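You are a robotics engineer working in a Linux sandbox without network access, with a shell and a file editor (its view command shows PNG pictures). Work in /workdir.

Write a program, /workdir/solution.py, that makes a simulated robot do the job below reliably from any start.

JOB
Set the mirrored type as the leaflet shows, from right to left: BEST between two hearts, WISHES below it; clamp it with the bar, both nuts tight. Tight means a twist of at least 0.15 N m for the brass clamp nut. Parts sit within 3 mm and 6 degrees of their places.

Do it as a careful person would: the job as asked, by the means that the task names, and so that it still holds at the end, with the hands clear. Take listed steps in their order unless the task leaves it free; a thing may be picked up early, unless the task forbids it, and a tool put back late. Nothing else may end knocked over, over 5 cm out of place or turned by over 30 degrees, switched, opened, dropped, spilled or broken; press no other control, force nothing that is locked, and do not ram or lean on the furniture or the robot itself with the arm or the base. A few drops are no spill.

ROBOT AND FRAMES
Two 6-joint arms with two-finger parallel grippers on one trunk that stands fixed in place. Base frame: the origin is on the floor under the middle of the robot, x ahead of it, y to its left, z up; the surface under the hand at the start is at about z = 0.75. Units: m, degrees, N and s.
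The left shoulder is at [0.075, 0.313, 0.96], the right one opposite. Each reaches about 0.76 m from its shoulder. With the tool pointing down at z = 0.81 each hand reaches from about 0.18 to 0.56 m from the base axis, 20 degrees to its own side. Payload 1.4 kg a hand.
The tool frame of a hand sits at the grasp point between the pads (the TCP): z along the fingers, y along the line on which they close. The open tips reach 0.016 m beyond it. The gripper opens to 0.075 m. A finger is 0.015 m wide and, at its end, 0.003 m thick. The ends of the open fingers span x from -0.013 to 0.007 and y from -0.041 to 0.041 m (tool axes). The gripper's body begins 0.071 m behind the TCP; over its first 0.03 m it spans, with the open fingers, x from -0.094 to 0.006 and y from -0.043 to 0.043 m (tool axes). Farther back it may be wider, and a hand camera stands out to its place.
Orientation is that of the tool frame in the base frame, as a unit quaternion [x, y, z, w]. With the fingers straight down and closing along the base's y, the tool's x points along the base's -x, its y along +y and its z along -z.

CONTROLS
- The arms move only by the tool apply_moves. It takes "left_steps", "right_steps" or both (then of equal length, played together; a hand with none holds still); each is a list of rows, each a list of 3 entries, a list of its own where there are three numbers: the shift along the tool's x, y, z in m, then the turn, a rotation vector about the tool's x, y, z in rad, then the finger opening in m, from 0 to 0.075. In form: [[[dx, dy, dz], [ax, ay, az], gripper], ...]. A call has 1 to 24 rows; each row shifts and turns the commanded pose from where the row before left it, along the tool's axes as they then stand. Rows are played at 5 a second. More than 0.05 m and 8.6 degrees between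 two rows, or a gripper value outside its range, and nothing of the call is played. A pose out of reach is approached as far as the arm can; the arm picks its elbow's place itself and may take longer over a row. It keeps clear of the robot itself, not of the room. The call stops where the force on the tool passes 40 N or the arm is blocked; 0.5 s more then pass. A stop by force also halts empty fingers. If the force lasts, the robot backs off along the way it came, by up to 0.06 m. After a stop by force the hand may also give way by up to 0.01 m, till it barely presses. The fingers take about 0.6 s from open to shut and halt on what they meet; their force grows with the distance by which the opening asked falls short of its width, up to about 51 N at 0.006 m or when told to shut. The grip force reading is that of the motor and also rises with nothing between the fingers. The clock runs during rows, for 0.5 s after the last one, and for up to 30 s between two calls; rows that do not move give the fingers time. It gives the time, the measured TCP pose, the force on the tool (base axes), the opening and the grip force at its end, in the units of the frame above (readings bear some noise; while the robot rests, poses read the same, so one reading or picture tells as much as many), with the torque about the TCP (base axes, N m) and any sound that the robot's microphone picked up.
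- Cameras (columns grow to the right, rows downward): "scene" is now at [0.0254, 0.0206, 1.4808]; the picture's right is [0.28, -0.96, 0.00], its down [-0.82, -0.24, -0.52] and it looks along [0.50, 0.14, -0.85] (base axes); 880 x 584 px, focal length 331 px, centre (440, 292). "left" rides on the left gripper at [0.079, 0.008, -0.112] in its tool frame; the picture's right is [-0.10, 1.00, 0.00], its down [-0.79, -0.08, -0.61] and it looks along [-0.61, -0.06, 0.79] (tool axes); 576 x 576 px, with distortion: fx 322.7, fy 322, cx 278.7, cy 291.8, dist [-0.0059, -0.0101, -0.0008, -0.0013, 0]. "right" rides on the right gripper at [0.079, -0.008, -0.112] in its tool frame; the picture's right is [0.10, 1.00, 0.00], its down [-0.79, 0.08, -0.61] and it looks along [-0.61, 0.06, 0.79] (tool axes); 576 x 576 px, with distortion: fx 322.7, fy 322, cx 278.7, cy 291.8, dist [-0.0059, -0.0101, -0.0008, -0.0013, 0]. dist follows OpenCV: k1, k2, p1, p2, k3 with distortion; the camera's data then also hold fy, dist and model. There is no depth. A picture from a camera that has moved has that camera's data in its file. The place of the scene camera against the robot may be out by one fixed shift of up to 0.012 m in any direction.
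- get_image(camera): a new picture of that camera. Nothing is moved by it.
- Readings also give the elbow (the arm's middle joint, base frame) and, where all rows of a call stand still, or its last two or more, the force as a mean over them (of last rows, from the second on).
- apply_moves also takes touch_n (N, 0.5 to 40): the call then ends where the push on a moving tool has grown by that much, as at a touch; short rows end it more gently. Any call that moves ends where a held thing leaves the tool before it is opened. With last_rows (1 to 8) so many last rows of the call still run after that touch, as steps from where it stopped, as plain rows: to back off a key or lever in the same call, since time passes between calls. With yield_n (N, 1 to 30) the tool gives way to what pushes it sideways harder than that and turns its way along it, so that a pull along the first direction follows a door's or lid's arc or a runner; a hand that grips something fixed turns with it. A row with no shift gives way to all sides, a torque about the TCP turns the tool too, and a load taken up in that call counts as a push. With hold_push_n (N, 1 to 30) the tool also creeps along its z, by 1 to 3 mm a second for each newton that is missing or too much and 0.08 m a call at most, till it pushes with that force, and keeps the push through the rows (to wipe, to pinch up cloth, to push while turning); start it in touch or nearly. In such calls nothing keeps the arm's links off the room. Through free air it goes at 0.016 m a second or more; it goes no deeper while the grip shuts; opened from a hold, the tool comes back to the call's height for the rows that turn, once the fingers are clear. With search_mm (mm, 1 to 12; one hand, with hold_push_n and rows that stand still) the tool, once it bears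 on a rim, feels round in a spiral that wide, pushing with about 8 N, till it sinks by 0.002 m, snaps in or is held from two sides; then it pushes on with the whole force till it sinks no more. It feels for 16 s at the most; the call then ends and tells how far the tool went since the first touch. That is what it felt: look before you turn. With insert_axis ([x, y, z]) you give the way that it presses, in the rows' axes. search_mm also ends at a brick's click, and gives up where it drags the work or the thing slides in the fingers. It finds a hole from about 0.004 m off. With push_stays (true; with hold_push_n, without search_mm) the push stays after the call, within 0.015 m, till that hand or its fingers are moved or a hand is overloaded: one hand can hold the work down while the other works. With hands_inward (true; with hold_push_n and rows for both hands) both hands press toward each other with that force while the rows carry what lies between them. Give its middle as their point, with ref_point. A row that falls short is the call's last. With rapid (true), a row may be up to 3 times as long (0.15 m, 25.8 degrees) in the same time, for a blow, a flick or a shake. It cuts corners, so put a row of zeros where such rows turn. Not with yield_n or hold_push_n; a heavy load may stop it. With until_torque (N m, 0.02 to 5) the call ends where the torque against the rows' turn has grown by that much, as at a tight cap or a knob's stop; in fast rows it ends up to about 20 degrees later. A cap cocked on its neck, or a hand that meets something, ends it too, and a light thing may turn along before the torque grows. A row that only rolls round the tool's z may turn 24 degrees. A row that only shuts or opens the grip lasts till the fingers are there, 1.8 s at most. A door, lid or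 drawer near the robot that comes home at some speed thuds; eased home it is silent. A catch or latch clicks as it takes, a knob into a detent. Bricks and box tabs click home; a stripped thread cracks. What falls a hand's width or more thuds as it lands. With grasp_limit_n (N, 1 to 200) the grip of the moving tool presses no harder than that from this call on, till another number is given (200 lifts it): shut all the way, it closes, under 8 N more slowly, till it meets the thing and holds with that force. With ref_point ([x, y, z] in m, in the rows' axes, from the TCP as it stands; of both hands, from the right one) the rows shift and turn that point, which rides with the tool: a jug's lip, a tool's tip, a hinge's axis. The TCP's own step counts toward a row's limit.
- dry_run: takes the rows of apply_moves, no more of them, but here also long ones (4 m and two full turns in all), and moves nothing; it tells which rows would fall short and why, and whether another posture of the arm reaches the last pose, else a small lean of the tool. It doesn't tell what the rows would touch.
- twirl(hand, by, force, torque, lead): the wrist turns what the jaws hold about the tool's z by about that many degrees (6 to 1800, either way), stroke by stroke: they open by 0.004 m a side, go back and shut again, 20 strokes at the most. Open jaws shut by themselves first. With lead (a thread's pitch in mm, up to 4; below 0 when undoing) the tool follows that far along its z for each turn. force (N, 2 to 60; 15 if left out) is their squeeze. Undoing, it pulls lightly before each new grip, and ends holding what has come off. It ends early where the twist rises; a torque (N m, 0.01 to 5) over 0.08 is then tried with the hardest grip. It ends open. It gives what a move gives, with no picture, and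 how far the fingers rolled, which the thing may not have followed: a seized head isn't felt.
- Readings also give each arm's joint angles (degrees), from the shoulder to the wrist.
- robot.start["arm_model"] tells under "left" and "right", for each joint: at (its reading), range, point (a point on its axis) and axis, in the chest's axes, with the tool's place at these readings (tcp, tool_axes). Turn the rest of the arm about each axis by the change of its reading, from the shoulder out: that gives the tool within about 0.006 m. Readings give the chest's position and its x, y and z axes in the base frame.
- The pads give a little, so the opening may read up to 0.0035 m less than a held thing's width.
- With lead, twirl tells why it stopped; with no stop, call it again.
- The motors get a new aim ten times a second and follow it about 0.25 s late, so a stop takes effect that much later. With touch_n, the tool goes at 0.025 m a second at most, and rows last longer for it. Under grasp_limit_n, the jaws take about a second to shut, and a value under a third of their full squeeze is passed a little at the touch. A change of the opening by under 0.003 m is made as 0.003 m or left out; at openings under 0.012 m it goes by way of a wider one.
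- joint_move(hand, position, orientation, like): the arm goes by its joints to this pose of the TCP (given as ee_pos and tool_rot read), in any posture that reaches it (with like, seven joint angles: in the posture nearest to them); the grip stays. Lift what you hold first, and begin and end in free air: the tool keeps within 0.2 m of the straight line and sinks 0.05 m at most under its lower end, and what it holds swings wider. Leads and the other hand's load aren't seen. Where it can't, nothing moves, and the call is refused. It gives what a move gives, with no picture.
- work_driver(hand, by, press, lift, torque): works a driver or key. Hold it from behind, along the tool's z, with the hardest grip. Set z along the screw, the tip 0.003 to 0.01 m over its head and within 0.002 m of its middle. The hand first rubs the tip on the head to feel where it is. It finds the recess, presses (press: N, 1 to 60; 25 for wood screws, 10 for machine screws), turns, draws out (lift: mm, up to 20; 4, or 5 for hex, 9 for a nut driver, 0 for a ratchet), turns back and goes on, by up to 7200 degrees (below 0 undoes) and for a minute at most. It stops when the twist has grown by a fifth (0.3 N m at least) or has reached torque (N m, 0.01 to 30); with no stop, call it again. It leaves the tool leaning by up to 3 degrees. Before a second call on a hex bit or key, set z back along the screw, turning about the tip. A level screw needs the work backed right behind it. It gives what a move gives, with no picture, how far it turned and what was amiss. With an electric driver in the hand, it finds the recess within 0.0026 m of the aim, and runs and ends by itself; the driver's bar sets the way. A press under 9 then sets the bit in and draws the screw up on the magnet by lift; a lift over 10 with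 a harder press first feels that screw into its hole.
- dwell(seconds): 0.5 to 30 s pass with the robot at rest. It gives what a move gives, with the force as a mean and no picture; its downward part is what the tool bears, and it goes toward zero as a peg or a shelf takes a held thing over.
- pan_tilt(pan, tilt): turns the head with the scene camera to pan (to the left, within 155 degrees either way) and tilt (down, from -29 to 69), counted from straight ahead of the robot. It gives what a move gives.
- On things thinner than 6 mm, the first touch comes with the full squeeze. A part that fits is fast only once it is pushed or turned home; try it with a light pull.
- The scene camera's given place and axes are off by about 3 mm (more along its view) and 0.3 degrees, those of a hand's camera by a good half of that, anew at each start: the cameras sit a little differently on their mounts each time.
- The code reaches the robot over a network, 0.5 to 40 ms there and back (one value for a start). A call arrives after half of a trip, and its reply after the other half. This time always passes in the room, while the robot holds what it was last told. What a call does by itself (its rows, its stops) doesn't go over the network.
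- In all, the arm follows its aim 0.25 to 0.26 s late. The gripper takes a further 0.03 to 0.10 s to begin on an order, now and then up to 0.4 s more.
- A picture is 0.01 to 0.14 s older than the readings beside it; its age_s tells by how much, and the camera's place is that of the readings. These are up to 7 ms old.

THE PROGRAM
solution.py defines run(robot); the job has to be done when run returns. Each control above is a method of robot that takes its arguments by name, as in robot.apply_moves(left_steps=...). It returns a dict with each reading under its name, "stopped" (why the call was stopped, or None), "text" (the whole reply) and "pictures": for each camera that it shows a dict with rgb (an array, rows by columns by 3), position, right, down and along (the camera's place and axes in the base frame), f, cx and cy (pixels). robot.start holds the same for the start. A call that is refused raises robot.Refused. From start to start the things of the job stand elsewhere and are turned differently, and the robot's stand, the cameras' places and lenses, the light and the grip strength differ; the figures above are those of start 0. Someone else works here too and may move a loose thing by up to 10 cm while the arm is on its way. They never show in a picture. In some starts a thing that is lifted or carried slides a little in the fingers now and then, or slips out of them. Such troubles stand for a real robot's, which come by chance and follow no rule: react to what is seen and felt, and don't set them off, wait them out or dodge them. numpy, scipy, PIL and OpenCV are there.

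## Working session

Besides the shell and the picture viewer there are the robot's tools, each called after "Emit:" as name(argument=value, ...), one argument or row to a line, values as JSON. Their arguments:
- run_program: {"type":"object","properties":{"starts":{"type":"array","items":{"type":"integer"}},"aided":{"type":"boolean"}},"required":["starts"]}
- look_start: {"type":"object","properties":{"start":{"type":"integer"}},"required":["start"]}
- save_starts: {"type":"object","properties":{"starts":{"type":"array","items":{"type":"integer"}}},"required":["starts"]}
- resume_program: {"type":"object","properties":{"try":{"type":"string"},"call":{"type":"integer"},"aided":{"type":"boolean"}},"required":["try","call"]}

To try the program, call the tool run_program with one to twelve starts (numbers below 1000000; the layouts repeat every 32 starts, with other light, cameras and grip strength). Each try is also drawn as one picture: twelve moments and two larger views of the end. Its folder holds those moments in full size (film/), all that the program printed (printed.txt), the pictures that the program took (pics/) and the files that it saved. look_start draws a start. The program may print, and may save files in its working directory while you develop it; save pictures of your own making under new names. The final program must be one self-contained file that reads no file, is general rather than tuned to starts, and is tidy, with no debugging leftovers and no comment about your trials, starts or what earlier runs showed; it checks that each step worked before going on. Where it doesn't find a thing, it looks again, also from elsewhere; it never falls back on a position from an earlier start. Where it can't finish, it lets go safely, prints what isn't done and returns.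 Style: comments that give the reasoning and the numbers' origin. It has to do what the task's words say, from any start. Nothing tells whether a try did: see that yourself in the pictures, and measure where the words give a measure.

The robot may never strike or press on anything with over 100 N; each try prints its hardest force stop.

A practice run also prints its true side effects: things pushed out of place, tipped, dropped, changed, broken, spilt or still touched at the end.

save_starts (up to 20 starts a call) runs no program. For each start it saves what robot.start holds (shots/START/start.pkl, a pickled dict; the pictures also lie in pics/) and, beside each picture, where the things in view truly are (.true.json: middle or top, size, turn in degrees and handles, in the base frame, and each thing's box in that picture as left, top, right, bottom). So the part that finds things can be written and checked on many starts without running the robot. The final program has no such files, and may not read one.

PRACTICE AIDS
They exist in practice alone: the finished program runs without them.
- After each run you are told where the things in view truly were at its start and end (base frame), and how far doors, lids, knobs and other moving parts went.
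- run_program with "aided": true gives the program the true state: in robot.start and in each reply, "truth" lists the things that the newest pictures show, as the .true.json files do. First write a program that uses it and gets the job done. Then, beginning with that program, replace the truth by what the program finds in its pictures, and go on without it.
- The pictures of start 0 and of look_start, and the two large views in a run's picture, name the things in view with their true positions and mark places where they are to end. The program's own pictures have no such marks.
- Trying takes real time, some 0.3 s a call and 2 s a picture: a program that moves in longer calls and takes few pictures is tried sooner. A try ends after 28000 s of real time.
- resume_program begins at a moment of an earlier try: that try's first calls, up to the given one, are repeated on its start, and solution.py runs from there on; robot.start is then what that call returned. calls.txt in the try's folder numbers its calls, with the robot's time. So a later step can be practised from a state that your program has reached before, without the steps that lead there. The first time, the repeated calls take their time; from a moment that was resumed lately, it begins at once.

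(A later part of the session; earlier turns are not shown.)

```bash
cd /workdir && cat src/g_hand.py src/f_world.py
```

```text
# ---------------------------------------------------------------- one arm with its hand and camera

OPEN = 0.075
ROW_SHIFT, ROW_TURN = 0.045, 8.0      # a little under what a row may hold
CALL_ROWS = 24
BODY_ROW = 385                        # from here down a hand's camera shows the gripper's body
TRAVEL_MARGIN = 0.012                 # a moving arm lags and cuts corners by about a centimetre
FIRST_JOINT_LAG = np.radians(0.12)    # how far it stops short, from its readings
JOINT_SPRINGS = np.array([80, 80, 80, 10, 10, 10.0])      # N m a radian: force readings over the joints' lag
# dry_run refuses poses in which the hand's outermost points come nearer to the chest than this.
CHEST_FRONT, CHEST_HALF = 0.14, 0.40
BULK = np.array([(104, 0, -128), (92, 0, -105), (-94, 45, -55), (-94, -45, -55), (-44, 45, -130), (-44, -45, -130),
                 (-80, 0, -195), (-8, 0, -195)]) * MM


def nudge(x):
    return pose(rotation(x[3:6]), x[:3])


def hide_hand(view, gap, levels=((17, 0, -12), (-12, -22, -36, -62))):
    for side, part in itertools.product((-1, 1), levels):
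        view.hide(apply(view.tool, finger_points(gap, side, part)), 4)


class Hand:
    """Takes and gives true poses. The readings differ from these by the joints' offsets and a
    shift of the arm's base, which are fitted to pictures of the chase."""

    # Expected sizes: offsets of the six joints, the base's shift and turn, the camera's on its mount.
    ERROR_SIGMA = np.concatenate([np.radians([0.8, 0.8, 0.8, 4, 4, 4]), loose(15, 0.7), loose(1.2, 0.2)])

    def __init__(self, robot, name):
        self.robot, self.name = robot, name
        self.side = 1.0 if name == "left" else -1.0
        self.reply = robot.start
        self.command = read_pose(robot.start, name)
        self.blank = View(robot.start["pictures"][name], BODY_ROW)      # for its lens and what the hand hides
        self.blank.tool = self.command
        hide_hand(self.blank, OPEN)
        self.mount = inv(self.command) @ self.blank.given
        self.errors = np.zeros(18)
        self.samples = []
        self.gap = OPEN
        self.margin = 0.05
        self.bias = np.zeros(6)       # shift and turn of the command that bring the tool to its aim
        self.part = self.grip = None  # what the hand holds, and the tool's pose in that part's frame
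        self.width = 0.0              # of that part between the fingers
        self.felt = False             # whether its range from the camera is known by touch
        self.failures = []            # tool poses at which it has failed to take a part
        self.parking, self.parked = pose(tool_down(-20 * self.side), [0.27, 0.44 * self.side, 0.93]), False

    # ---- true poses and readings

    def base(self, errors):
        origin = pose(pos=ARM_BASE[self.name])
        return origin @ nudge(errors[6:12]) @ inv(origin)

    def true_pose(self, q, errors=None):
        errors = self.errors if errors is None else errors
        return self.base(errors) @ forward(self.name, q + errors[:6])

    def joints(self, T):
        """The readings that put the tool at true poses (..., 4, 4), and the room to the arm's limits."""
        q, room = inverse(self.name, inv(self.base(self.errors)) @ T)
        q = q - self.errors[:6]
        return q, np.minimum(room, np.degrees(np.minimum(q - JOINT_LOW, JOINT_HIGH - q).min(-1)))

    def room(self, T):
        """Also to the robot's own body, for which 3 mm count as a degree, and to the end of the real
        arm's reach, which the readings don't show. The errors cancel within 2 mm straight ahead of the
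        shoulder, so what is left of them there is the shift of the head camera's frame."""
        points = BULK @ np.swapaxes(T[..., :3, :3], -1, -2) + T[..., None, :3, 3]
        ahead = np.maximum(points[..., 0] - CHEST_FRONT, np.abs(points[..., 1]) - CHEST_HALF).min(-1)
        middle = pose(tool_down(0), ARM_BASE[self.name] + [0.39, 0, -0.11])
        shift = (self.true_pose(inverse(self.name, middle)[0]) - middle) * [0, 0, 0, 1]
        return np.min([self.joints(T)[1], inverse(self.name, T - shift)[1], ahead / (3 * MM)], 0)

    @property
    def q(self):
        return inverse(self.name, read_pose(self.reply, self.name))[0]

    @property
    def pose(self):
        return self.true_pose(self.q)

    @property
    def aim(self):
        """The true pose that is commanded."""
        return self.true_pose(inverse(self.name, self.command)[0])

    @property
    def camera_in_tool(self):
        return self.mount @ nudge(self.errors[12:])

    @property
    def opening(self):
        return self.reply[self.name + "_finger_gap"]

    @property
    def holding(self):
        return self.part is not None and abs(self.opening - self.width) < 5 * MM

    def look(self):
        view = View(self.robot.get_image(camera=self.name)["pictures"][self.name], BODY_ROW)
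        view.q = inverse(self.name, view.given @ inv(self.mount))[0]
        view.tool = self.true_pose(view.q)
        view.camera = view.tool @ self.camera_in_tool
        hide_hand(view, self.opening)
        return view

    def learn(self, view, seen, chase):
        """Refits the errors, given that the chase showed at the pose seen in this view."""
        self.samples.append((view.q, inv(view.camera) @ seen))

        def misses(errors):
            mount, out = self.mount @ nudge(errors[12:]), []
            for q, local in self.samples:
                off = inv(chase) @ self.true_pose(q, errors) @ mount @ local
                # The joints' play leaves about 1 mm and 0.25 degrees that no fixed error explains.
                out.append(np.concatenate([off[:3, 3] / MM, cv2.Rodrigues(off[:3, :3])[0].ravel() / np.radians(0.25)]))
            return np.array(out)

        for _ in range(3):
            miss = misses(self.errors)
            jacobian = np.stack([(misses(self.errors + 1e-5 * d) - miss).ravel() / 1e-5 for d in np.eye(18)], 1)
            weight = np.repeat(1 / (1 + (miss ** 2).mean(1) / 4), 6) if len(miss) > 3 else np.ones(miss.size)
            self.errors = self.errors - np.linalg.solve(
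                (jacobian.T * weight) @ jacobian + np.diag(self.ERROR_SIGMA ** -2),
                (jacobian.T * weight) @ miss.ravel() + self.errors / self.ERROR_SIGMA ** 2)

    # ---- moving

    def line(self, start, end, shift=ROW_SHIFT, turn=ROW_TURN):
        """The joints' readings along a straight way, one set a row."""
        count = int(max(1, np.ceil(distance(start, end) / shift), np.ceil(angle(start, end) / turn)))
        return list(self.joints(np.array([between(start, end, (k + 1) / count) for k in range(count)]))[0])

    def swing(self, a, b):
        """Rows in which each joint turns evenly from readings a to b, which never leaves the reach."""
        poses = [forward(self.name, a + (b - a) * k / 8) for k in range(9)]
        steps = list(zip(poses, poses[1:]))
        count = max(8 * max(max(distance(*s) / ROW_SHIFT, angle(*s) / ROW_TURN) for s in steps),
                    np.degrees(np.abs(b - a)[:4]).max() / ROW_TURN)
        count = int(np.ceil(count - 1e-3))
        return [a + (b - a) * (k + 1) / count for k in range(count)]

    def play(self, path, gap=None):
        """Plays joint readings as rows; a plain number among them is a row that only sets the opening.
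        A stop is a failure."""
        self.gap, self.parked = self.gap if gap is None else gap, False
        steps, last = [], self.command
        for item in path if len(path) else [self.gap]:
            if np.isscalar(item):
                self.gap = item
                steps.append((None, item))
                continue
            T = forward(self.name, item)
            count = int(max(1, np.ceil(distance(last, T) / 0.049), np.ceil(angle(last, T) / 8.4)))
            steps += [(between(last, T, (k + 1) / count), self.gap) for k in range(count)]
            last = T
        for first in range(0, len(steps), CALL_ROWS):
            rows, command = [], self.command
            for T, opening in steps[first:first + CALL_ROWS]:
                # Rows are rounded here, so that the command that is kept is the one that is played.
                step = np.eye(4) if T is None else inv(command) @ T
                shift, turn = step[:3, 3].round(4), rotvec(step[:3, :3]).round(3)
                rows.append([shift.tolist(), turn.tolist(), float(opening)])
                command = command @ pose(rotation(turn), shift)
            self.reply = self.robot.apply_moves(**{self.name + "_steps": rows})
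            self.command = command
            why = self.reply["stopped"]
            if why or "out of reach" in self.reply["text"]:
                dbg('   STOP', why, self.reply[self.name + '_ft_torque'], '' if why else self.reply['text'][250:700])
                self.resync()
                # A wrist that lags under a twist is reported as out of reach, too; then it still arrives.
                if not why and distance(command, self.command) < 0.015 and angle(command, self.command) < 5:
                    continue
                # A part that has just been let go may still be reported as leaving the fingers.
                if why and "left the tool" in why and self.part is None and self.gap > 0:
                    ahead = [q for q in path if not np.isscalar(q)]
                    return self.play(ahead[np.argmin([np.abs(q - self.q).max() for q in ahead]):] if ahead else [])
                raise Failure(f"the {self.name} hand was stopped: {why or 'a pose was out of its reach'}")

    def resync(self):
        """After a stop of either arm the robot's command isn't known; this sets it to where the tool is."""
        self.command = read_pose(self.reply, self.name)
        try:
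            self.reply = self.robot.joint_move(hand=self.name, position=list(self.reply[self.name + "_ee_pos"]),
                                               orientation=list(self.reply[self.name + "_tool_rot"]),
                                               like=list(self.reply[self.name + "_joint angles"]))
        except self.robot.Refused:
            pass

    def go(self, T, gap=None, shift=ROW_SHIFT):
        self.play(self.line(self.aim, T, shift), gap)

    def biased(self, T):
        return pose(rotation(self.bias[3:]) @ T[:3, :3], T[:3, 3] + self.bias[:3])

    def steer(self, T, gap=None, shift=0.01, by_way_of=()):
        """Goes to T in free air and learns the bias of the command. Weight and friction leave the
        tool up to a centimetre off, by much the same in steps of one direction. Returns how far
        over T the tool has come to rest."""
        stops = [self.aim] + [self.biased(stop) for stop in (*by_way_of, T)]
        path = [q for a, b in zip(stops, stops[1:]) for q in self.line(a, b, shift)]
        if by_way_of:
            path.insert(0, gap)
        else:      # the first joint hardly moves on the way down, so it is led by its friction's angle
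            path[-1][0] += FIRST_JOINT_LAG * np.tanh((self.joints(T)[0][0] - self.q[0]) / np.radians(0.1))
        self.play(path, gap)
        now = self.pose
        self.bias = self.bias + 0.7 * np.concatenate([T[:3, 3] - now[:3, 3], rotvec(T[:3, :3] @ now[:3, :3].T)])
        return now[2, 3] - T[2, 3]

    def bearing(self, T, point, force):
        """The command with which the tool stays at T while it presses with this force at this point."""
        q = self.joints(self.biased(T))[0]
        frames = joint_frames(self.name, q + self.errors[:6])
        torques = [(frame[:3, :3] @ axis) @ np.cross(point - frame[:3, 3], force) for frame, axis in zip(frames, JOINT_AXES)]
        return q + torques / JOINT_SPRINGS

    def raised(self, T, by, ahead):
        """Higher up and farther ahead, but drawn in toward the shoulder as far as the reach asks for."""
        inward = unit((ARM_BASE[self.name] - T[:3, 3]) * [1, 1, 0])
        ahead = np.clip(ahead - T[0, 3], 0, 0.1)
        options = np.array([shifted(T, by * (EZ + pull * inward) + ahead * EX) for pull in (0.0, 0.2, 0.5, 1.0)])
        return options[np.argmax(np.minimum(self.room(options), 8))]

    def route(self, T, world, gap):
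        """The lowest way to T that keeps the margin, or else the one that comes nearest to it."""
        start, best = self.aim, (-np.inf, None)
        carried = None if self.part is None else apply(inv(self.grip), self.part.hull)
        low = min(start[2, 3], T[2, 3])
        for rise, ahead in itertools.product((0.0, 0.025, 0.05, 0.08, 0.12), (0.0, 0.36)):
            ends = [self.raised(end, max(0.0, rise - 0.7 * (end[2, 3] - low)), ahead) for end in (start, T)]
            stops = self.joints(np.array([start] + ends + [T]))[0]
            fine = np.concatenate([np.linspace(a, b, 2 + int(np.degrees(np.abs(b - a) * [3, 3, 3, 2, 2, 1]).max() / 5))
                                   for a, b in zip(stops, stops[1:])])
            tools = np.array([self.true_pose(q) for q in fine])
            spare = world.clearance(tools, gap, carried=carried, limit=self.margin + 0.01)
            # Near its ends the way can't have more room than the ends themselves.
            steps = [np.linalg.norm(tools[:, :3, 3] - end[:3, 3], axis=1) for end in (start, T)]
            wanted = np.minimum(self.margin, np.minimum(spare[0] + 0.2 * steps[0], spare[-1] + 0.2 * steps[1]) - 2 * MM)
            room = self.room(np.concatenate([tools, ends]))
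            merit = min(0.0, (spare - wanted).min(), (room.min() - min(4, room[0] - 0.5, self.room(T) - 0.5)) * MM)
            if merit > best[0]:
                best = merit, [q for a, b in zip(stops, stops[1:]) for q in self.swing(a, b)]
            if best[0] == 0:
                break
        if best[0] < -0.6 * self.margin:
            raise Failure(f"there is no free way for the {self.name} hand")
        return best[1]

    def travel(self, T, world, gap=None):
        wide = self.opening if self.part is not None else max(self.gap, self.gap if gap is None else gap)
        self.bias = np.zeros(6)
        self.play(self.route(T, world, wide), gap)

    def park(self, world):
        if not self.parked:
            self.travel(self.parking, world)
            self.parked = True

    def viewpoint(self, target, R, away, lead=25.0):
        """The tool pose at which the camera sees the target from that far, lead degrees off the
        fingers' line; about 25 puts it in the free part of the picture, above the fingertips."""
        sight = R @ np.array([-np.sin(np.radians(lead)), 0.0, np.cos(np.radians(lead))])
        return pose(R, target - away * sight - R @ self.mount[:3, 3])
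# ---------------------------------------------------------------- what stands on the desk

class World:
    """The parts, and the fixed things as they were measured from the chase's top, in mm."""

    def __init__(self, chase):
        self.chase, self.parts = chase, []
        self.seen = chase      # as a hand's camera last showed it; the loose board may creep a little
        self.unseen = []       # where parts may lie that aren't known yet
        self.doubts = []       # where a part was thought to be that a close look didn't bear out
        desk, board, studs = ((z - CHASE_Z) / MM for z in (DESK_Z, BOARD_Z, STUD_TOP_Z))
        self.ground = placed(chase, [box((-600, -900, -200), (600, 900, desk)), box((-65, -330, -200), (125, 330, board))])
        self.studs = placed(chase, [box((-3, y - 3, 0), (3, y + 3, studs)) for y in (-STUD_Y / MM, STUD_Y / MM)])
        brackets = [box((26 * x, 105 * y, -50), (53 * x, 133 * y, 0)) for x in (-1, 1) for y in (-1, 1)]
        self.frame = placed(chase, brackets + [box((-45, -125, -50), (45, 125, 0))])
        # Behind the board: the leaflet, which leans back by 28 degrees, a box, an organiser and pens.
        leaflet = placed(pose(about(EY, 28), [0.135, 0, desk * MM]), [box((0, 172, -50), (100, 600, 305))])
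        self.behind = placed(chase, leaflet + [box((225, -70, -50), (500, 172, 70)), box((178, -240, -50), (500, -140, 85)),
                                               box((205, -700, -50), (500, -70, 150))])
        self.rests = placed(chase, [box((78, y - 5, board), (114, y + 5, -4)) for y in (-60, 60)])
        # What shows edges in a picture without being a loose part: solid things, and the outlines of
        # the board and of the desk's front, and the board's label.
        self.scenery = (self.studs + self.rests + placed(chase, [box((-54, -134, board), (54, 134, 0)),
                                                                 box((-61, 248, board), (-46, 325, board))]))
        outlines = [rectangle(0.095, 0.33, z * MM, 0.03) for z in (board, desk)] + [rectangle(0.3, 0.9, desk * MM, 0.045)]
        self.lines = [apply(chase, np.linspace(a, b, 30))
                      for outline in outlines for a, b in zip(outline, np.roll(outline, 1, 0))]

    @property
    def type(self):
        """The blocks that are set, by pocket."""
        return {part.pocket: part for part in self.parts if isinstance(part, Block) and part.home}

    @property
    def type_boxes(self):
        return [one for k in self.type for one in placed(self.seen @ seat(k), Block.shape)]

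    @property
    def bar(self):
        return next((part for part in self.parts if isinstance(part, Bar)), None)

    def on_chase(self, part):
        return (np.abs(apply(inv(self.chase) @ part.pose, part.middle)[:2]) < CHASE_HALF).all()

    def floor(self, points):
        """The height of what lies under each point."""
        local = apply(inv(self.chase), points)[..., :2]

        def within(middle, half):
            return (np.abs(local - middle[:2]) < half).all(-1)

        on_type = np.any([within(POCKETS[k], 0.012) for k in self.type] + [within(EZ, 0)], 0)
        return np.select([on_type, within(EZ, CHASE_HALF), within(0.03 * EX, (0.095, 0.33))],
                         [TYPE_TOP_Z, CHASE_Z, BOARD_Z], DESK_Z)

    def boxes(self, but=()):
        return (self.ground + self.studs + self.rests + self.frame + self.behind + self.unseen
                + [one for part in self.parts if part not in but for one in part.boxes])

    def clearance(self, tools, gap, but=(), carried=None, limit=0.03):
        """For each of the tool poses (n, 4, 4), the least distance that the hand has to spare.
        carried are further points in tool axes."""
        points, keep = gripper_points(gap)
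        if carried is not None:
            points, keep = np.concatenate([points, carried]), np.append(keep, np.full(len(carried), 2 * MM))
        spread = points @ tools[:, :3, :3].transpose(0, 2, 1) + tools[:, None, :3, 3]
        return (gaps(spread, self.boxes(but), limit) - keep).min(1)
```

```bash
cd /workdir && cat src/k_plan.py src/l_handle.py
```

```text
# ---------------------------------------------------------------- choosing grips and stopovers
# A part that lies on its side, points the wrong way or is on the wrong arm's side can't go home in
# one grip. It is then put down on the free desk in front of the board and taken anew.

HOVER = 0.045          # from here a grip is looked at; it clears a block of 30 mm
GRIP_STEP = 10         # degrees between the grips round one closing line
TIP = 17 * MM          # from the TCP to the fingertips
SLACK = 12 * MM        # how much wider than a part the fingers come down


def upward(tools):
    """The steepest way up that keeps a part between the open fingers."""
    closing = tools[..., :3, 1]
    return unit(EZ - closing * closing[..., 2:])


def lifted(tools, by):
    tools = tools.copy()
    tools[..., :3, 3] += by * upward(tools)
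    return tools


def finger_room(tools, gap, boxes):
    """The distance between the fingers' ends, taken closely, and the boxes."""
    fingers = np.concatenate([finger_points(gap, side, range(17, -14, -3)) for side in (-1, 1)])
    return gaps(fingers @ np.swapaxes(tools[..., :3, :3], -1, -2) + tools[..., None, :3, 3], boxes, 0.01).min(-1)


class Grips:
    """All grips on one kind of part: tool poses in its frame by jaw, turn and variant."""

    def __init__(self, kind):
        jaws = [jaw._replace(closing=sign * jaw.closing) for sign in (1, -1) for jaw in kind.jaws]
        variants = list(itertools.product(enumerate(kind.depths), kind.asides, kind.tips))
        self.usual = len(kind.asides) * len(kind.tips)      # the second depth, square and in the middle
        self.tools = np.zeros((len(jaws), 360 // GRIP_STEP, len(variants), 4, 4))
        self.costs = np.zeros(self.tools.shape[:3])
        self.widths, self.leans = np.array([jaw.width * MM for jaw in jaws]), np.array([jaw.lean for jaw in jaws])
        for j, jaw in enumerate(jaws):
            for k in range(self.tools.shape[1]):
                approach = about(jaw.closing, k * GRIP_STEP) @ (-EZ if jaw.closing[2] == 0 else EX)
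                T = pose(np.stack([np.cross(jaw.closing, approach), jaw.closing, approach], 1), jaw.middle * MM)
                self.tools[j, k] = [pose(about(EY, tip)) @ T @ pose(pos=[aside * MM, 0, depth * MM - TIP])
                                    for (_, depth), aside, tip in variants]
            # The fingers must not meet the part anywhere but on those faces, as on a block's foot.
            clear = finger_room(self.tools[j], self.widths[j] + (6 + 0.1 * max(kind.tips)) * MM, kind.shape) > 2.8 * MM
            self.costs[j] = np.where(clear & [abs(aside) <= jaw.aside for _, aside, _ in variants], jaw.cost, np.inf)
        self.costs += [0.12 * rank ** 1.5 + 0.02 * abs(aside) + 0.3 * (abs(aside) > 6) + 0.03 * abs(tip)
                       for (rank, _), aside, tip in variants]
        # As they shut, tipped fingers turn the part their way by about 2 degrees; friction keeps the rest.
        self.held = np.array([pose(about(EY, -np.clip(tip / 2, -2, 2))) for _, _, tip in variants]) @ self.tools


GRIPS = {kind: Grips(kind) for kind in (Block, Nut, Bar)}


def strain(hand, tools, lean=52, rise=HOVER):
    """The cost of reaching these tool poses from that far above; one more grip would cost 1."""
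    cost = np.full(tools.shape[:-2], np.inf)
    steep = tools[..., 2, 2] < -np.cos(np.radians(lean))
    room = np.minimum(hand.room(tools[steep]), hand.room(lifted(tools[steep], rise)) + 3)
    cost[steep] = np.where(room > 6, 0.8 * np.clip((22 - room) / 16, 0, 1) ** 2 + 0.4 * (1 + tools[steep][:, 2, 2]), np.inf)
    return cost


def obliqueness(hand, tools):
    """The sine of the angle between the vertical and the camera's sight to the fingertips. A picture
    tells a held part's range only to 2 mm, and this share of that goes sideways."""
    return np.sqrt(1 - (tools[..., 2, :3] @ unit(hand.mount[:3, 3] - TIP * EZ)) ** 2)


def crowding(world, tools, gap, part):
    """The cost of what stands near these tool poses and the way down to them."""
    spare = np.min([world.clearance(lifted(tools, by), gap, [part], limit=0.012) for by in (0, 0.012, 0.026, HOVER)], 0)
    return np.where(spare > 0, 0.6 * np.clip(1 - spare / (4 * MM), 0, 1) ** 2, np.inf)


def grip_costs(hands, world, part, T, slack=SLACK, besides=0.0, rise=HOVER):
    """For the part at pose T, by hand, jaw, turn and variant, on top of the costs besides."""
    grips = GRIPS[type(part)]
    tools = T @ grips.tools
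    costs = np.array([strain(hand, tools, rise=rise) for hand in hands]) + grips.costs + besides
    for j, width in enumerate(grips.widths):
        open_to = np.isfinite(costs[:, j]).any(0)
        if open_to.any():
            costs[:, j, open_to] += crowding(world, tools[j, open_to], width + slack, part)
    return costs


def stopovers(world, part, count=10):
    """Poses in which the part could be put down, at the freest spots, and what each costs."""
    spots = desk_grid(world.chase, (-0.18, -0.12), (-0.27, 0.27))
    others = np.array([other.pose[:2, 3] for other in world.parts if other is not part] + [[0, 0]])
    length = [0, 0.12 if isinstance(part, Bar) else 0]
    near = np.linalg.norm(np.maximum(np.abs(spots[:, None, :2] - others) - length, 0), axis=2).min(1)
    crowd = np.where(near > 0.045, np.clip((0.11 - near) / 0.06, 0, 1) ** 2, np.inf)
    order = crowd + np.abs(spots[:, 1] - world.chase[1, 3])
    poses, costs = [], []
    for _ in range(count):
        best = order.argmin()
        order = order + 0.3 * np.exp(-(np.linalg.norm(spots - spots[best], axis=1) / 0.04) ** 2)
        if isinstance(part, Nut):
            turns = [(about(EX, flip), 0.0) for flip in (0, 180)]
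            turns += [(about(EZ, yaw) @ about(EX, 90), 0.3) for yaw in range(0, 360, 30)]      # halfway in turning it over
        elif isinstance(part, Bar):
            turns = [(world.chase[:3, :3] @ about(EZ, yaw), 0.0) for yaw in (0, 180)]
        else:
            stances = [(np.eye(3), 0.0)] + [(about(axis, sign * tilt), 0.3)
                                            for axis, tilt in ((EX, 90), (EY, 100.4)) for sign in (1, -1)]
            turns = [(about(EZ, yaw) @ stance, cost) for stance, cost in stances for yaw in range(0, 360, 30)]
        poses += [resting(part, R, spots[best] - R @ part.middle, DESK_Z) for R, _ in turns]
        costs += [crowd[best] + cost for _, cost in turns]
    return np.array(poses), np.array(costs)


class Move:
    """One grip. The fingers come down at approach, wider than the part by slack, and hold it at grip.
    The part goes home if stopover is None, else it is let go at release to lie there."""

    def __init__(self, cost, hand, approach, grip, width, slack=SLACK, stopover=None, release=None):
        self.cost, self.hand, self.approach, self.grip, self.width, self.slack = cost, hand, approach, grip, width, slack
        self.stopover, self.release = stopover, release


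def taking_costs(hands, world, part):
    """Of each grip on the part as it lies, and the slack for it. In a narrow gap the fingers come down
    with half of that. Where a hand has failed before, another grip is preferred."""
    wide, narrow = (grip_costs(hands, world, part, part.pose, SLACK / share) + share for share in (1, 2))
    costs, tools = np.minimum(wide, narrow), part.pose @ GRIPS[type(part)].tools
    for h, hand in enumerate(hands):
        for T in hand.failures:
            alike = np.exp(4 * ((tools[..., :3, :3] * T[:3, :3]).sum((-1, -2)) - 3))      # a third at 30 degrees
            costs[h] += 0.5 * alike * (np.linalg.norm(tools[..., :3, 3] - T[:3, 3], axis=-1) < 0.025)
    return costs, np.where(narrow < wide, SLACK / 2, SLACK)


def plan(hands, world, part, homing, direct=True):
    """The first move of the cheapest sequence; homing gives the cost of going home with each grip.
    Only a block whose letter is known may go home from another stance than upright."""
    grips = GRIPS[type(part)]
    # Once a nut is in the hand, any of its jaws may be counted as any other.
    alike = np.eye(len(grips.widths), dtype=bool) | isinstance(part, Nut)
    places, place_costs = stopovers(world, part)
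    upright = np.abs(places[:, 2, 2]) > 0.99
    # At a stopover only the reach and the desk are weighed at first, for one variant of each grip.
    tools = places[:, None, None] @ grips.tools[:, :, grips.usual]
    points, keep = gripper_points(0.035)
    above = np.array([(T[..., 2, :3] @ points[::3].T - keep[::3]).min(-1) + T[..., 2, 3] > DESK_Z - 2 * MM for T in tools])
    there = np.array([np.where(above, strain(hand, tools), np.inf) for hand in hands], np.float32)
    # Letting go with a lean is like holding the part by a neighbouring turn of the same jaw.
    steps = np.arange(-4, 5)
    limits = np.where(upright[:, None], grips.leans, np.minimum(grips.leans, GRIP_STEP))[..., None]
    leaning = np.array([np.roll(there, -step, -1) + place_costs[:, None, None]
                        + np.where(abs(step) * GRIP_STEP <= limits, 0.5 * (step * GRIP_STEP / (limits + 1)) ** 2, np.inf)
                        for step in steps], np.float32)
    putting, there = leaning.min(0), there + grips.costs.min(-1) + 1
    remaining = np.where(upright | (part.glyph is not None), (there + homing.min(-1)[:, None]).min((0, 2, 3)), np.inf)
    for _ in range(3):
        onward = (putting + remaining[:, None, None]).min(1)
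        onward = np.stack([onward[:, same].min(1) for same in alike], 1)
        remaining = np.minimum(remaining, (there + onward[:, None]).min((0, 2, 3)))

    taking, slack = taking_costs(hands, world, part)
    costs = taking + homing + (0 if direct and part.ready else np.inf)
    h, j, k, v = np.unravel_index(costs.argmin(), costs.shape)
    best = Move(costs.min(), hands[h], grips.tools[j, k, v], grips.held[j, k, v], grips.widths[j], slack[h, j, k, v])
    bounds = taking + onward[..., None]
    for h, j, k, v in zip(*np.unravel_index(np.argsort(bounds, None)[:80], bounds.shape)):
        if bounds[h, j, k, v] >= best.cost - 0.05:
            break
        ahead = np.where(alike[j], leaning[:, h, :, :, k] + remaining[:, None], np.inf)
        grip, square_on = grips.held[j, k, v], grips.tools[j, k, grips.usual, :3, :3]
        s, p, i = np.unravel_index(np.argsort(ahead, None)[:16], ahead.shape)
        lying, releases = (np.array([resting(part, T[:3, :3] @ square_on.T, spot, DESK_Z)
                                     for T, spot in zip(ends, places[p, :3, 3])])
                           for ends in (tools[p, i, k], tools[p, i, (k + steps[s]) % tools.shape[2]]))
        ends = lifted(releases @ grip, part.drop)
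        costs = taking[h, j, k, v] + ahead[s, p, i] + crowding(world, ends, grips.widths[j] + SLACK, part)
        costs[hands[h].room(ends) < 4] = np.inf
        if costs.min() < best.cost:
            best = Move(costs.min(), hands[h], grips.tools[j, k, v], grip, grips.widths[j], slack[h, j, k, v],
                        lying[costs.argmin()], releases[costs.argmin()])
    return best
# ---------------------------------------------------------------- taking and putting down

HELD_MERIT = 0.5      # the support from which a held part counts as seen; most have 0.6 to 0.8


class Changed(Failure):
    """A part isn't where or what it was thought to be, so the plan is made anew."""


class Lost(Failure):
    """A part has to be looked for anew."""

    def __init__(self, part, why="isn't where it should be"):
        super().__init__(f"the {part.name} {why}")
        self.part = part


def check_place(view, world, part, reach=0.014):
    """Finds the part anew in a close view. Returns the support."""
    trace(view)
    moves = np.column_stack([square(reach, 1 * MM), np.zeros(len(square(reach, 1 * MM)))])
    poses = np.array([pose(about(EZ, turn) @ part.pose[:3, :3], part.pose[:3, 3]) for turn in range(-15, 16, 5)])
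    scores = sweep([view], type(part), poses, moves) - 0.04 * np.linalg.norm(moves, axis=1) / reach
    starts = [part.pose] + [shifted(poses[k], moves[scores[k].argmax()]) for k in np.argsort(-scores.max(1))[:3]]
    if isinstance(part, Bar):      # its long edges fit as well after it has been moved lengthwise
        starts.append(slid([view], part.pose, 110))
    trials = []
    for start in starts:
        trial = copy.copy(part)
        trial.pose = start
        # One view tells little about the range; the height is known better from what the part lies on.
        trials.append((refine(trial, [view], loose(3 - 2.2 * np.abs(start[2, :3]), 2 + 4 * np.abs(start[2, :3]))), trial))
    merit, trial = max(trials, key=lambda t: t[0])
    if merit > 0.5:
        part.pose, part.glyph, part.evidence, part.merit = settled(trial, world), trial.glyph, trial.evidence, merit
        if isinstance(part, Nut):
            read_face(part, view)
    return merit


def descend(hand, T, gap=None, heights=(0.025, 0.012, 0.0)):
    for height in heights:
        hand.steer(lifted(T, height), gap)


def take(move, world, part):
    hand, before, glyph = move.hand, part.pose, part.glyph
    hand.failures.append(before @ move.approach)      # till it has worked
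    hand.travel(lifted(before @ move.approach, HOVER), world, min(OPEN, move.width + 0.035))
    part.screens = world.type_boxes
    if check_place(hand.look(), world, part) < 0.5:
        raise Lost(part)
    if isinstance(part, Nut):      # keep the grip's heading, whatever the turn of the fitted frame
        spins = np.array([part.pose @ pose(about(EZ, turn)) for turn in range(0, 360, 3)])
        part.pose = spins[np.argmin([angle(spin, before) for spin in spins])]
    T = part.pose @ move.approach
    spare = world.clearance(np.array([T, lifted(T, 0.015)]), move.width + move.slack, [part]).min()
    if (part.glyph != glyph or angle(before, part.pose) > 12 or distance(before, part.pose) > 0.02
            or hand.room(T) < 4 or spare < -1.5 * MM):
        if part.glyph != glyph or angle(before, part.pose) > 12:      # the grip wasn't at fault
            hand.failures.pop()
        raise Changed(f"the {part.name} lies otherwise than it seemed")
    descend(hand, T, move.width + move.slack)
    if distance(hand.pose, T) > 3 * MM:
        hand.steer(T)
    off = inv(T) @ hand.pose
    dbg('   reached', off[:3, 3] * 1000)
    if distance(hand.pose, T) > 4 * MM:      # the fingers have come down on something
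        raise Lost(part)
    hand.play([0.0] * 3)
    if isinstance(part, Block) and move.width + 2.5 * MM < hand.opening < 2 * FOOT_HALF * MM:
        # They have caught its foot. The joints' friction eats about half of this rise.
        hand.play([move.width + SLACK] * 2 + hand.line(hand.aim, lifted(hand.aim, 7 * MM), 0.003))
        off = inv(T) @ hand.pose
        dbg('   foot; again', off[:3, 3] * 1000)
        hand.play([0.0] * 3)
    if not -4 * MM < hand.opening - move.width < 2.5 * MM:
        dbg('   opening', hand.opening)
        let_go(hand, max(move.width, hand.opening))
        raise Lost(part)
    # The fingers centre the part and turn it toward their faces; the rest stays as it was reached.
    hand.grip = move.grip @ pose(rotation(rotvec(off[:3, :3]) * EY), off[:3, 3] * [1, 0, 1])
    hand.part, hand.width, hand.felt, part.screens = part, move.width, False, ()
    world.parts.remove(part)
    hand.failures.pop()
    hand.go(lifted(hand.aim, HOVER), shift=0.02)
    check_held(hand, hand.look(), world)


def check_held(hand, view, world):
    """Fits the grip to the view. Between the flat pads a part may slide by some millimetres, but it
    keeps its turn, which one picture tells far worse than the taking did."""
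    part, grip = copy.copy(hand.part), hand.grip
    if not hand.holding:
        raise Failure(f"the {part.name} has slipped out of the {hand.name} hand")
    view = copy.copy(view)
    view.free, view.nearness = np.ones_like(view.free), None
    trace(view)
    half = hand.width / MM / 2
    fingers = placed(view.tool, [box((-60, side * (half + 0.3), -60), (6.5, side * (half + 9), 16)) for side in (-1, 1)])
    part.pose, part.screens = view.tool @ inv(grip), fingers + world.type_boxes
    eye = apply(inv(part.pose), view.camera[:3, 3])
    across = unit(np.cross(grip[:3, 1], eye - apply(grip, 0.01 * EZ)))
    axes = np.stack([across, grip[:3, 1], np.cross(across, grip[:3, 1])], 1)      # the last one toward the camera
    edges = part.edges(eye)
    if len(edges) < 25:
        return
    moves = square(9, 0.4)
    moves = moves[np.abs(moves[:, 1]) < 3]
    places = apply(part.pose, moves @ axes[:, :2].T * MM)
    shifts = np.rint(view.project(places) - view.project(part.pose[:3, 3])).astype(int)
    scores = nearness(view, apply(part.pose, edges[:, :3]), edges[:, 3:6] @ part.pose[:3, :3].T, shifts).mean(0) / 255
    part.pose = pose(part.pose[:3, :3], places[np.argmax(scores - np.abs(moves) @ [0.004, 0.01])])
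    sigma = loose((1, 1, 0.01 if hand.felt else 2), (0.01, 0.01, part.swivel))
    part.pose = fit_pose([view], part.edges, part.pose, sigma, (3, 2, 2), axes=axes)[0]
    dbg('   held %.2f' % support(part, [view]), (inv(grip) @ inv(part.pose) @ view.tool)[:3, 3] * 1000)
    if support(part, [view]) > HELD_MERIT:
        hand.grip = inv(part.pose) @ view.tool


def feel_range(hand, over):
    """A part that lands so many mm too high has slid in the fingers along the camera's sight, which
    a picture hardly shows. Landings scatter by 0.7 mm."""
    if abs(over) > 1.5:
        sight = unit(TIP * EZ - hand.mount[:3, 3])
        slide = np.clip(over / max(-hand.pose[2, :3] @ sight, 0.4), -5, 8) * MM
        hand.grip, hand.felt = hand.grip @ pose(pos=-slide * sight), True
        dbg('   felt', over)


def let_go(hand, width, slack=SLACK):
    """Takes the load off the arm, opens and rises."""
    hand.go(hand.biased(hand.pose))
    hand.play([], width + slack)
    if hand.opening > hand.gap + 0.8 * MM:      # they overshoot as they open, and have come back onto a block's foot
        hand.play([], hand.opening + 4 * MM)
    hand.part = None
    hand.go(lifted(hand.aim, HOVER), shift=0.015)


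def set_aside(hand, world):
    """A move that puts what the hand holds down on the desk in any stance."""
    places, costs = stopovers(world, hand.part)
    if isinstance(hand.part, Nut):      # in any turn about its axis
        places = (places[:, None] @ [pose(about(EZ, turn)) for turn in range(0, 360, 15)]).reshape(-1, 4, 4)
        costs = np.repeat(costs, 24)
    # Failing all that, it is put down just as it is held, and may tumble.
    R = (hand.pose @ inv(hand.grip))[:3, :3]
    tumbles = [resting(hand.part, R, apply(T, hand.part.middle) - R @ hand.part.middle, DESK_Z) for T in places]
    places, costs = np.concatenate([places, tumbles]), np.append(costs, costs + 5)
    tools = places @ hand.grip
    costs = costs + strain(hand, tools)
    near = np.isfinite(costs)
    if near.any():      # where the fingers stick out under the part, they come down on the desk before it does
        costs[near] += np.min([0.3 * up + crowding(world, lifted(tools[near], up * MM), hand.width + SLACK, hand.part)
                               for up in (3, 8, 14)], 0)
    if not np.isfinite(costs.min()):
        raise Failure(f"there is no place to put the {hand.part.name} down")
    return Move(costs.min(), hand, hand.grip, hand.grip, hand.width, SLACK, places[costs.argmin()], places[costs.argmin()])


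def put_down(move, world):
    hand, part = move.hand, move.hand.part
    hand.travel(lifted(move.release @ hand.grip, HOVER), world)
    check_held(hand, hand.look(), world)
    T = move.release @ hand.grip
    descend(hand, T, heights=(0.025, 0.012, 0.003 + part.drop))
    hand.play([hand.bearing(T, T[:3, 3], -push * EZ) for push in (0, 1.5, 2.5)])
    part.pose = move.stopover
    world.parts.append(part)
    let_go(hand, move.width)
    hand.play([], min(OPEN, move.width + 0.035))
    if check_place(hand.look(), world, part) < 0.5:
        raise Lost(part)
```

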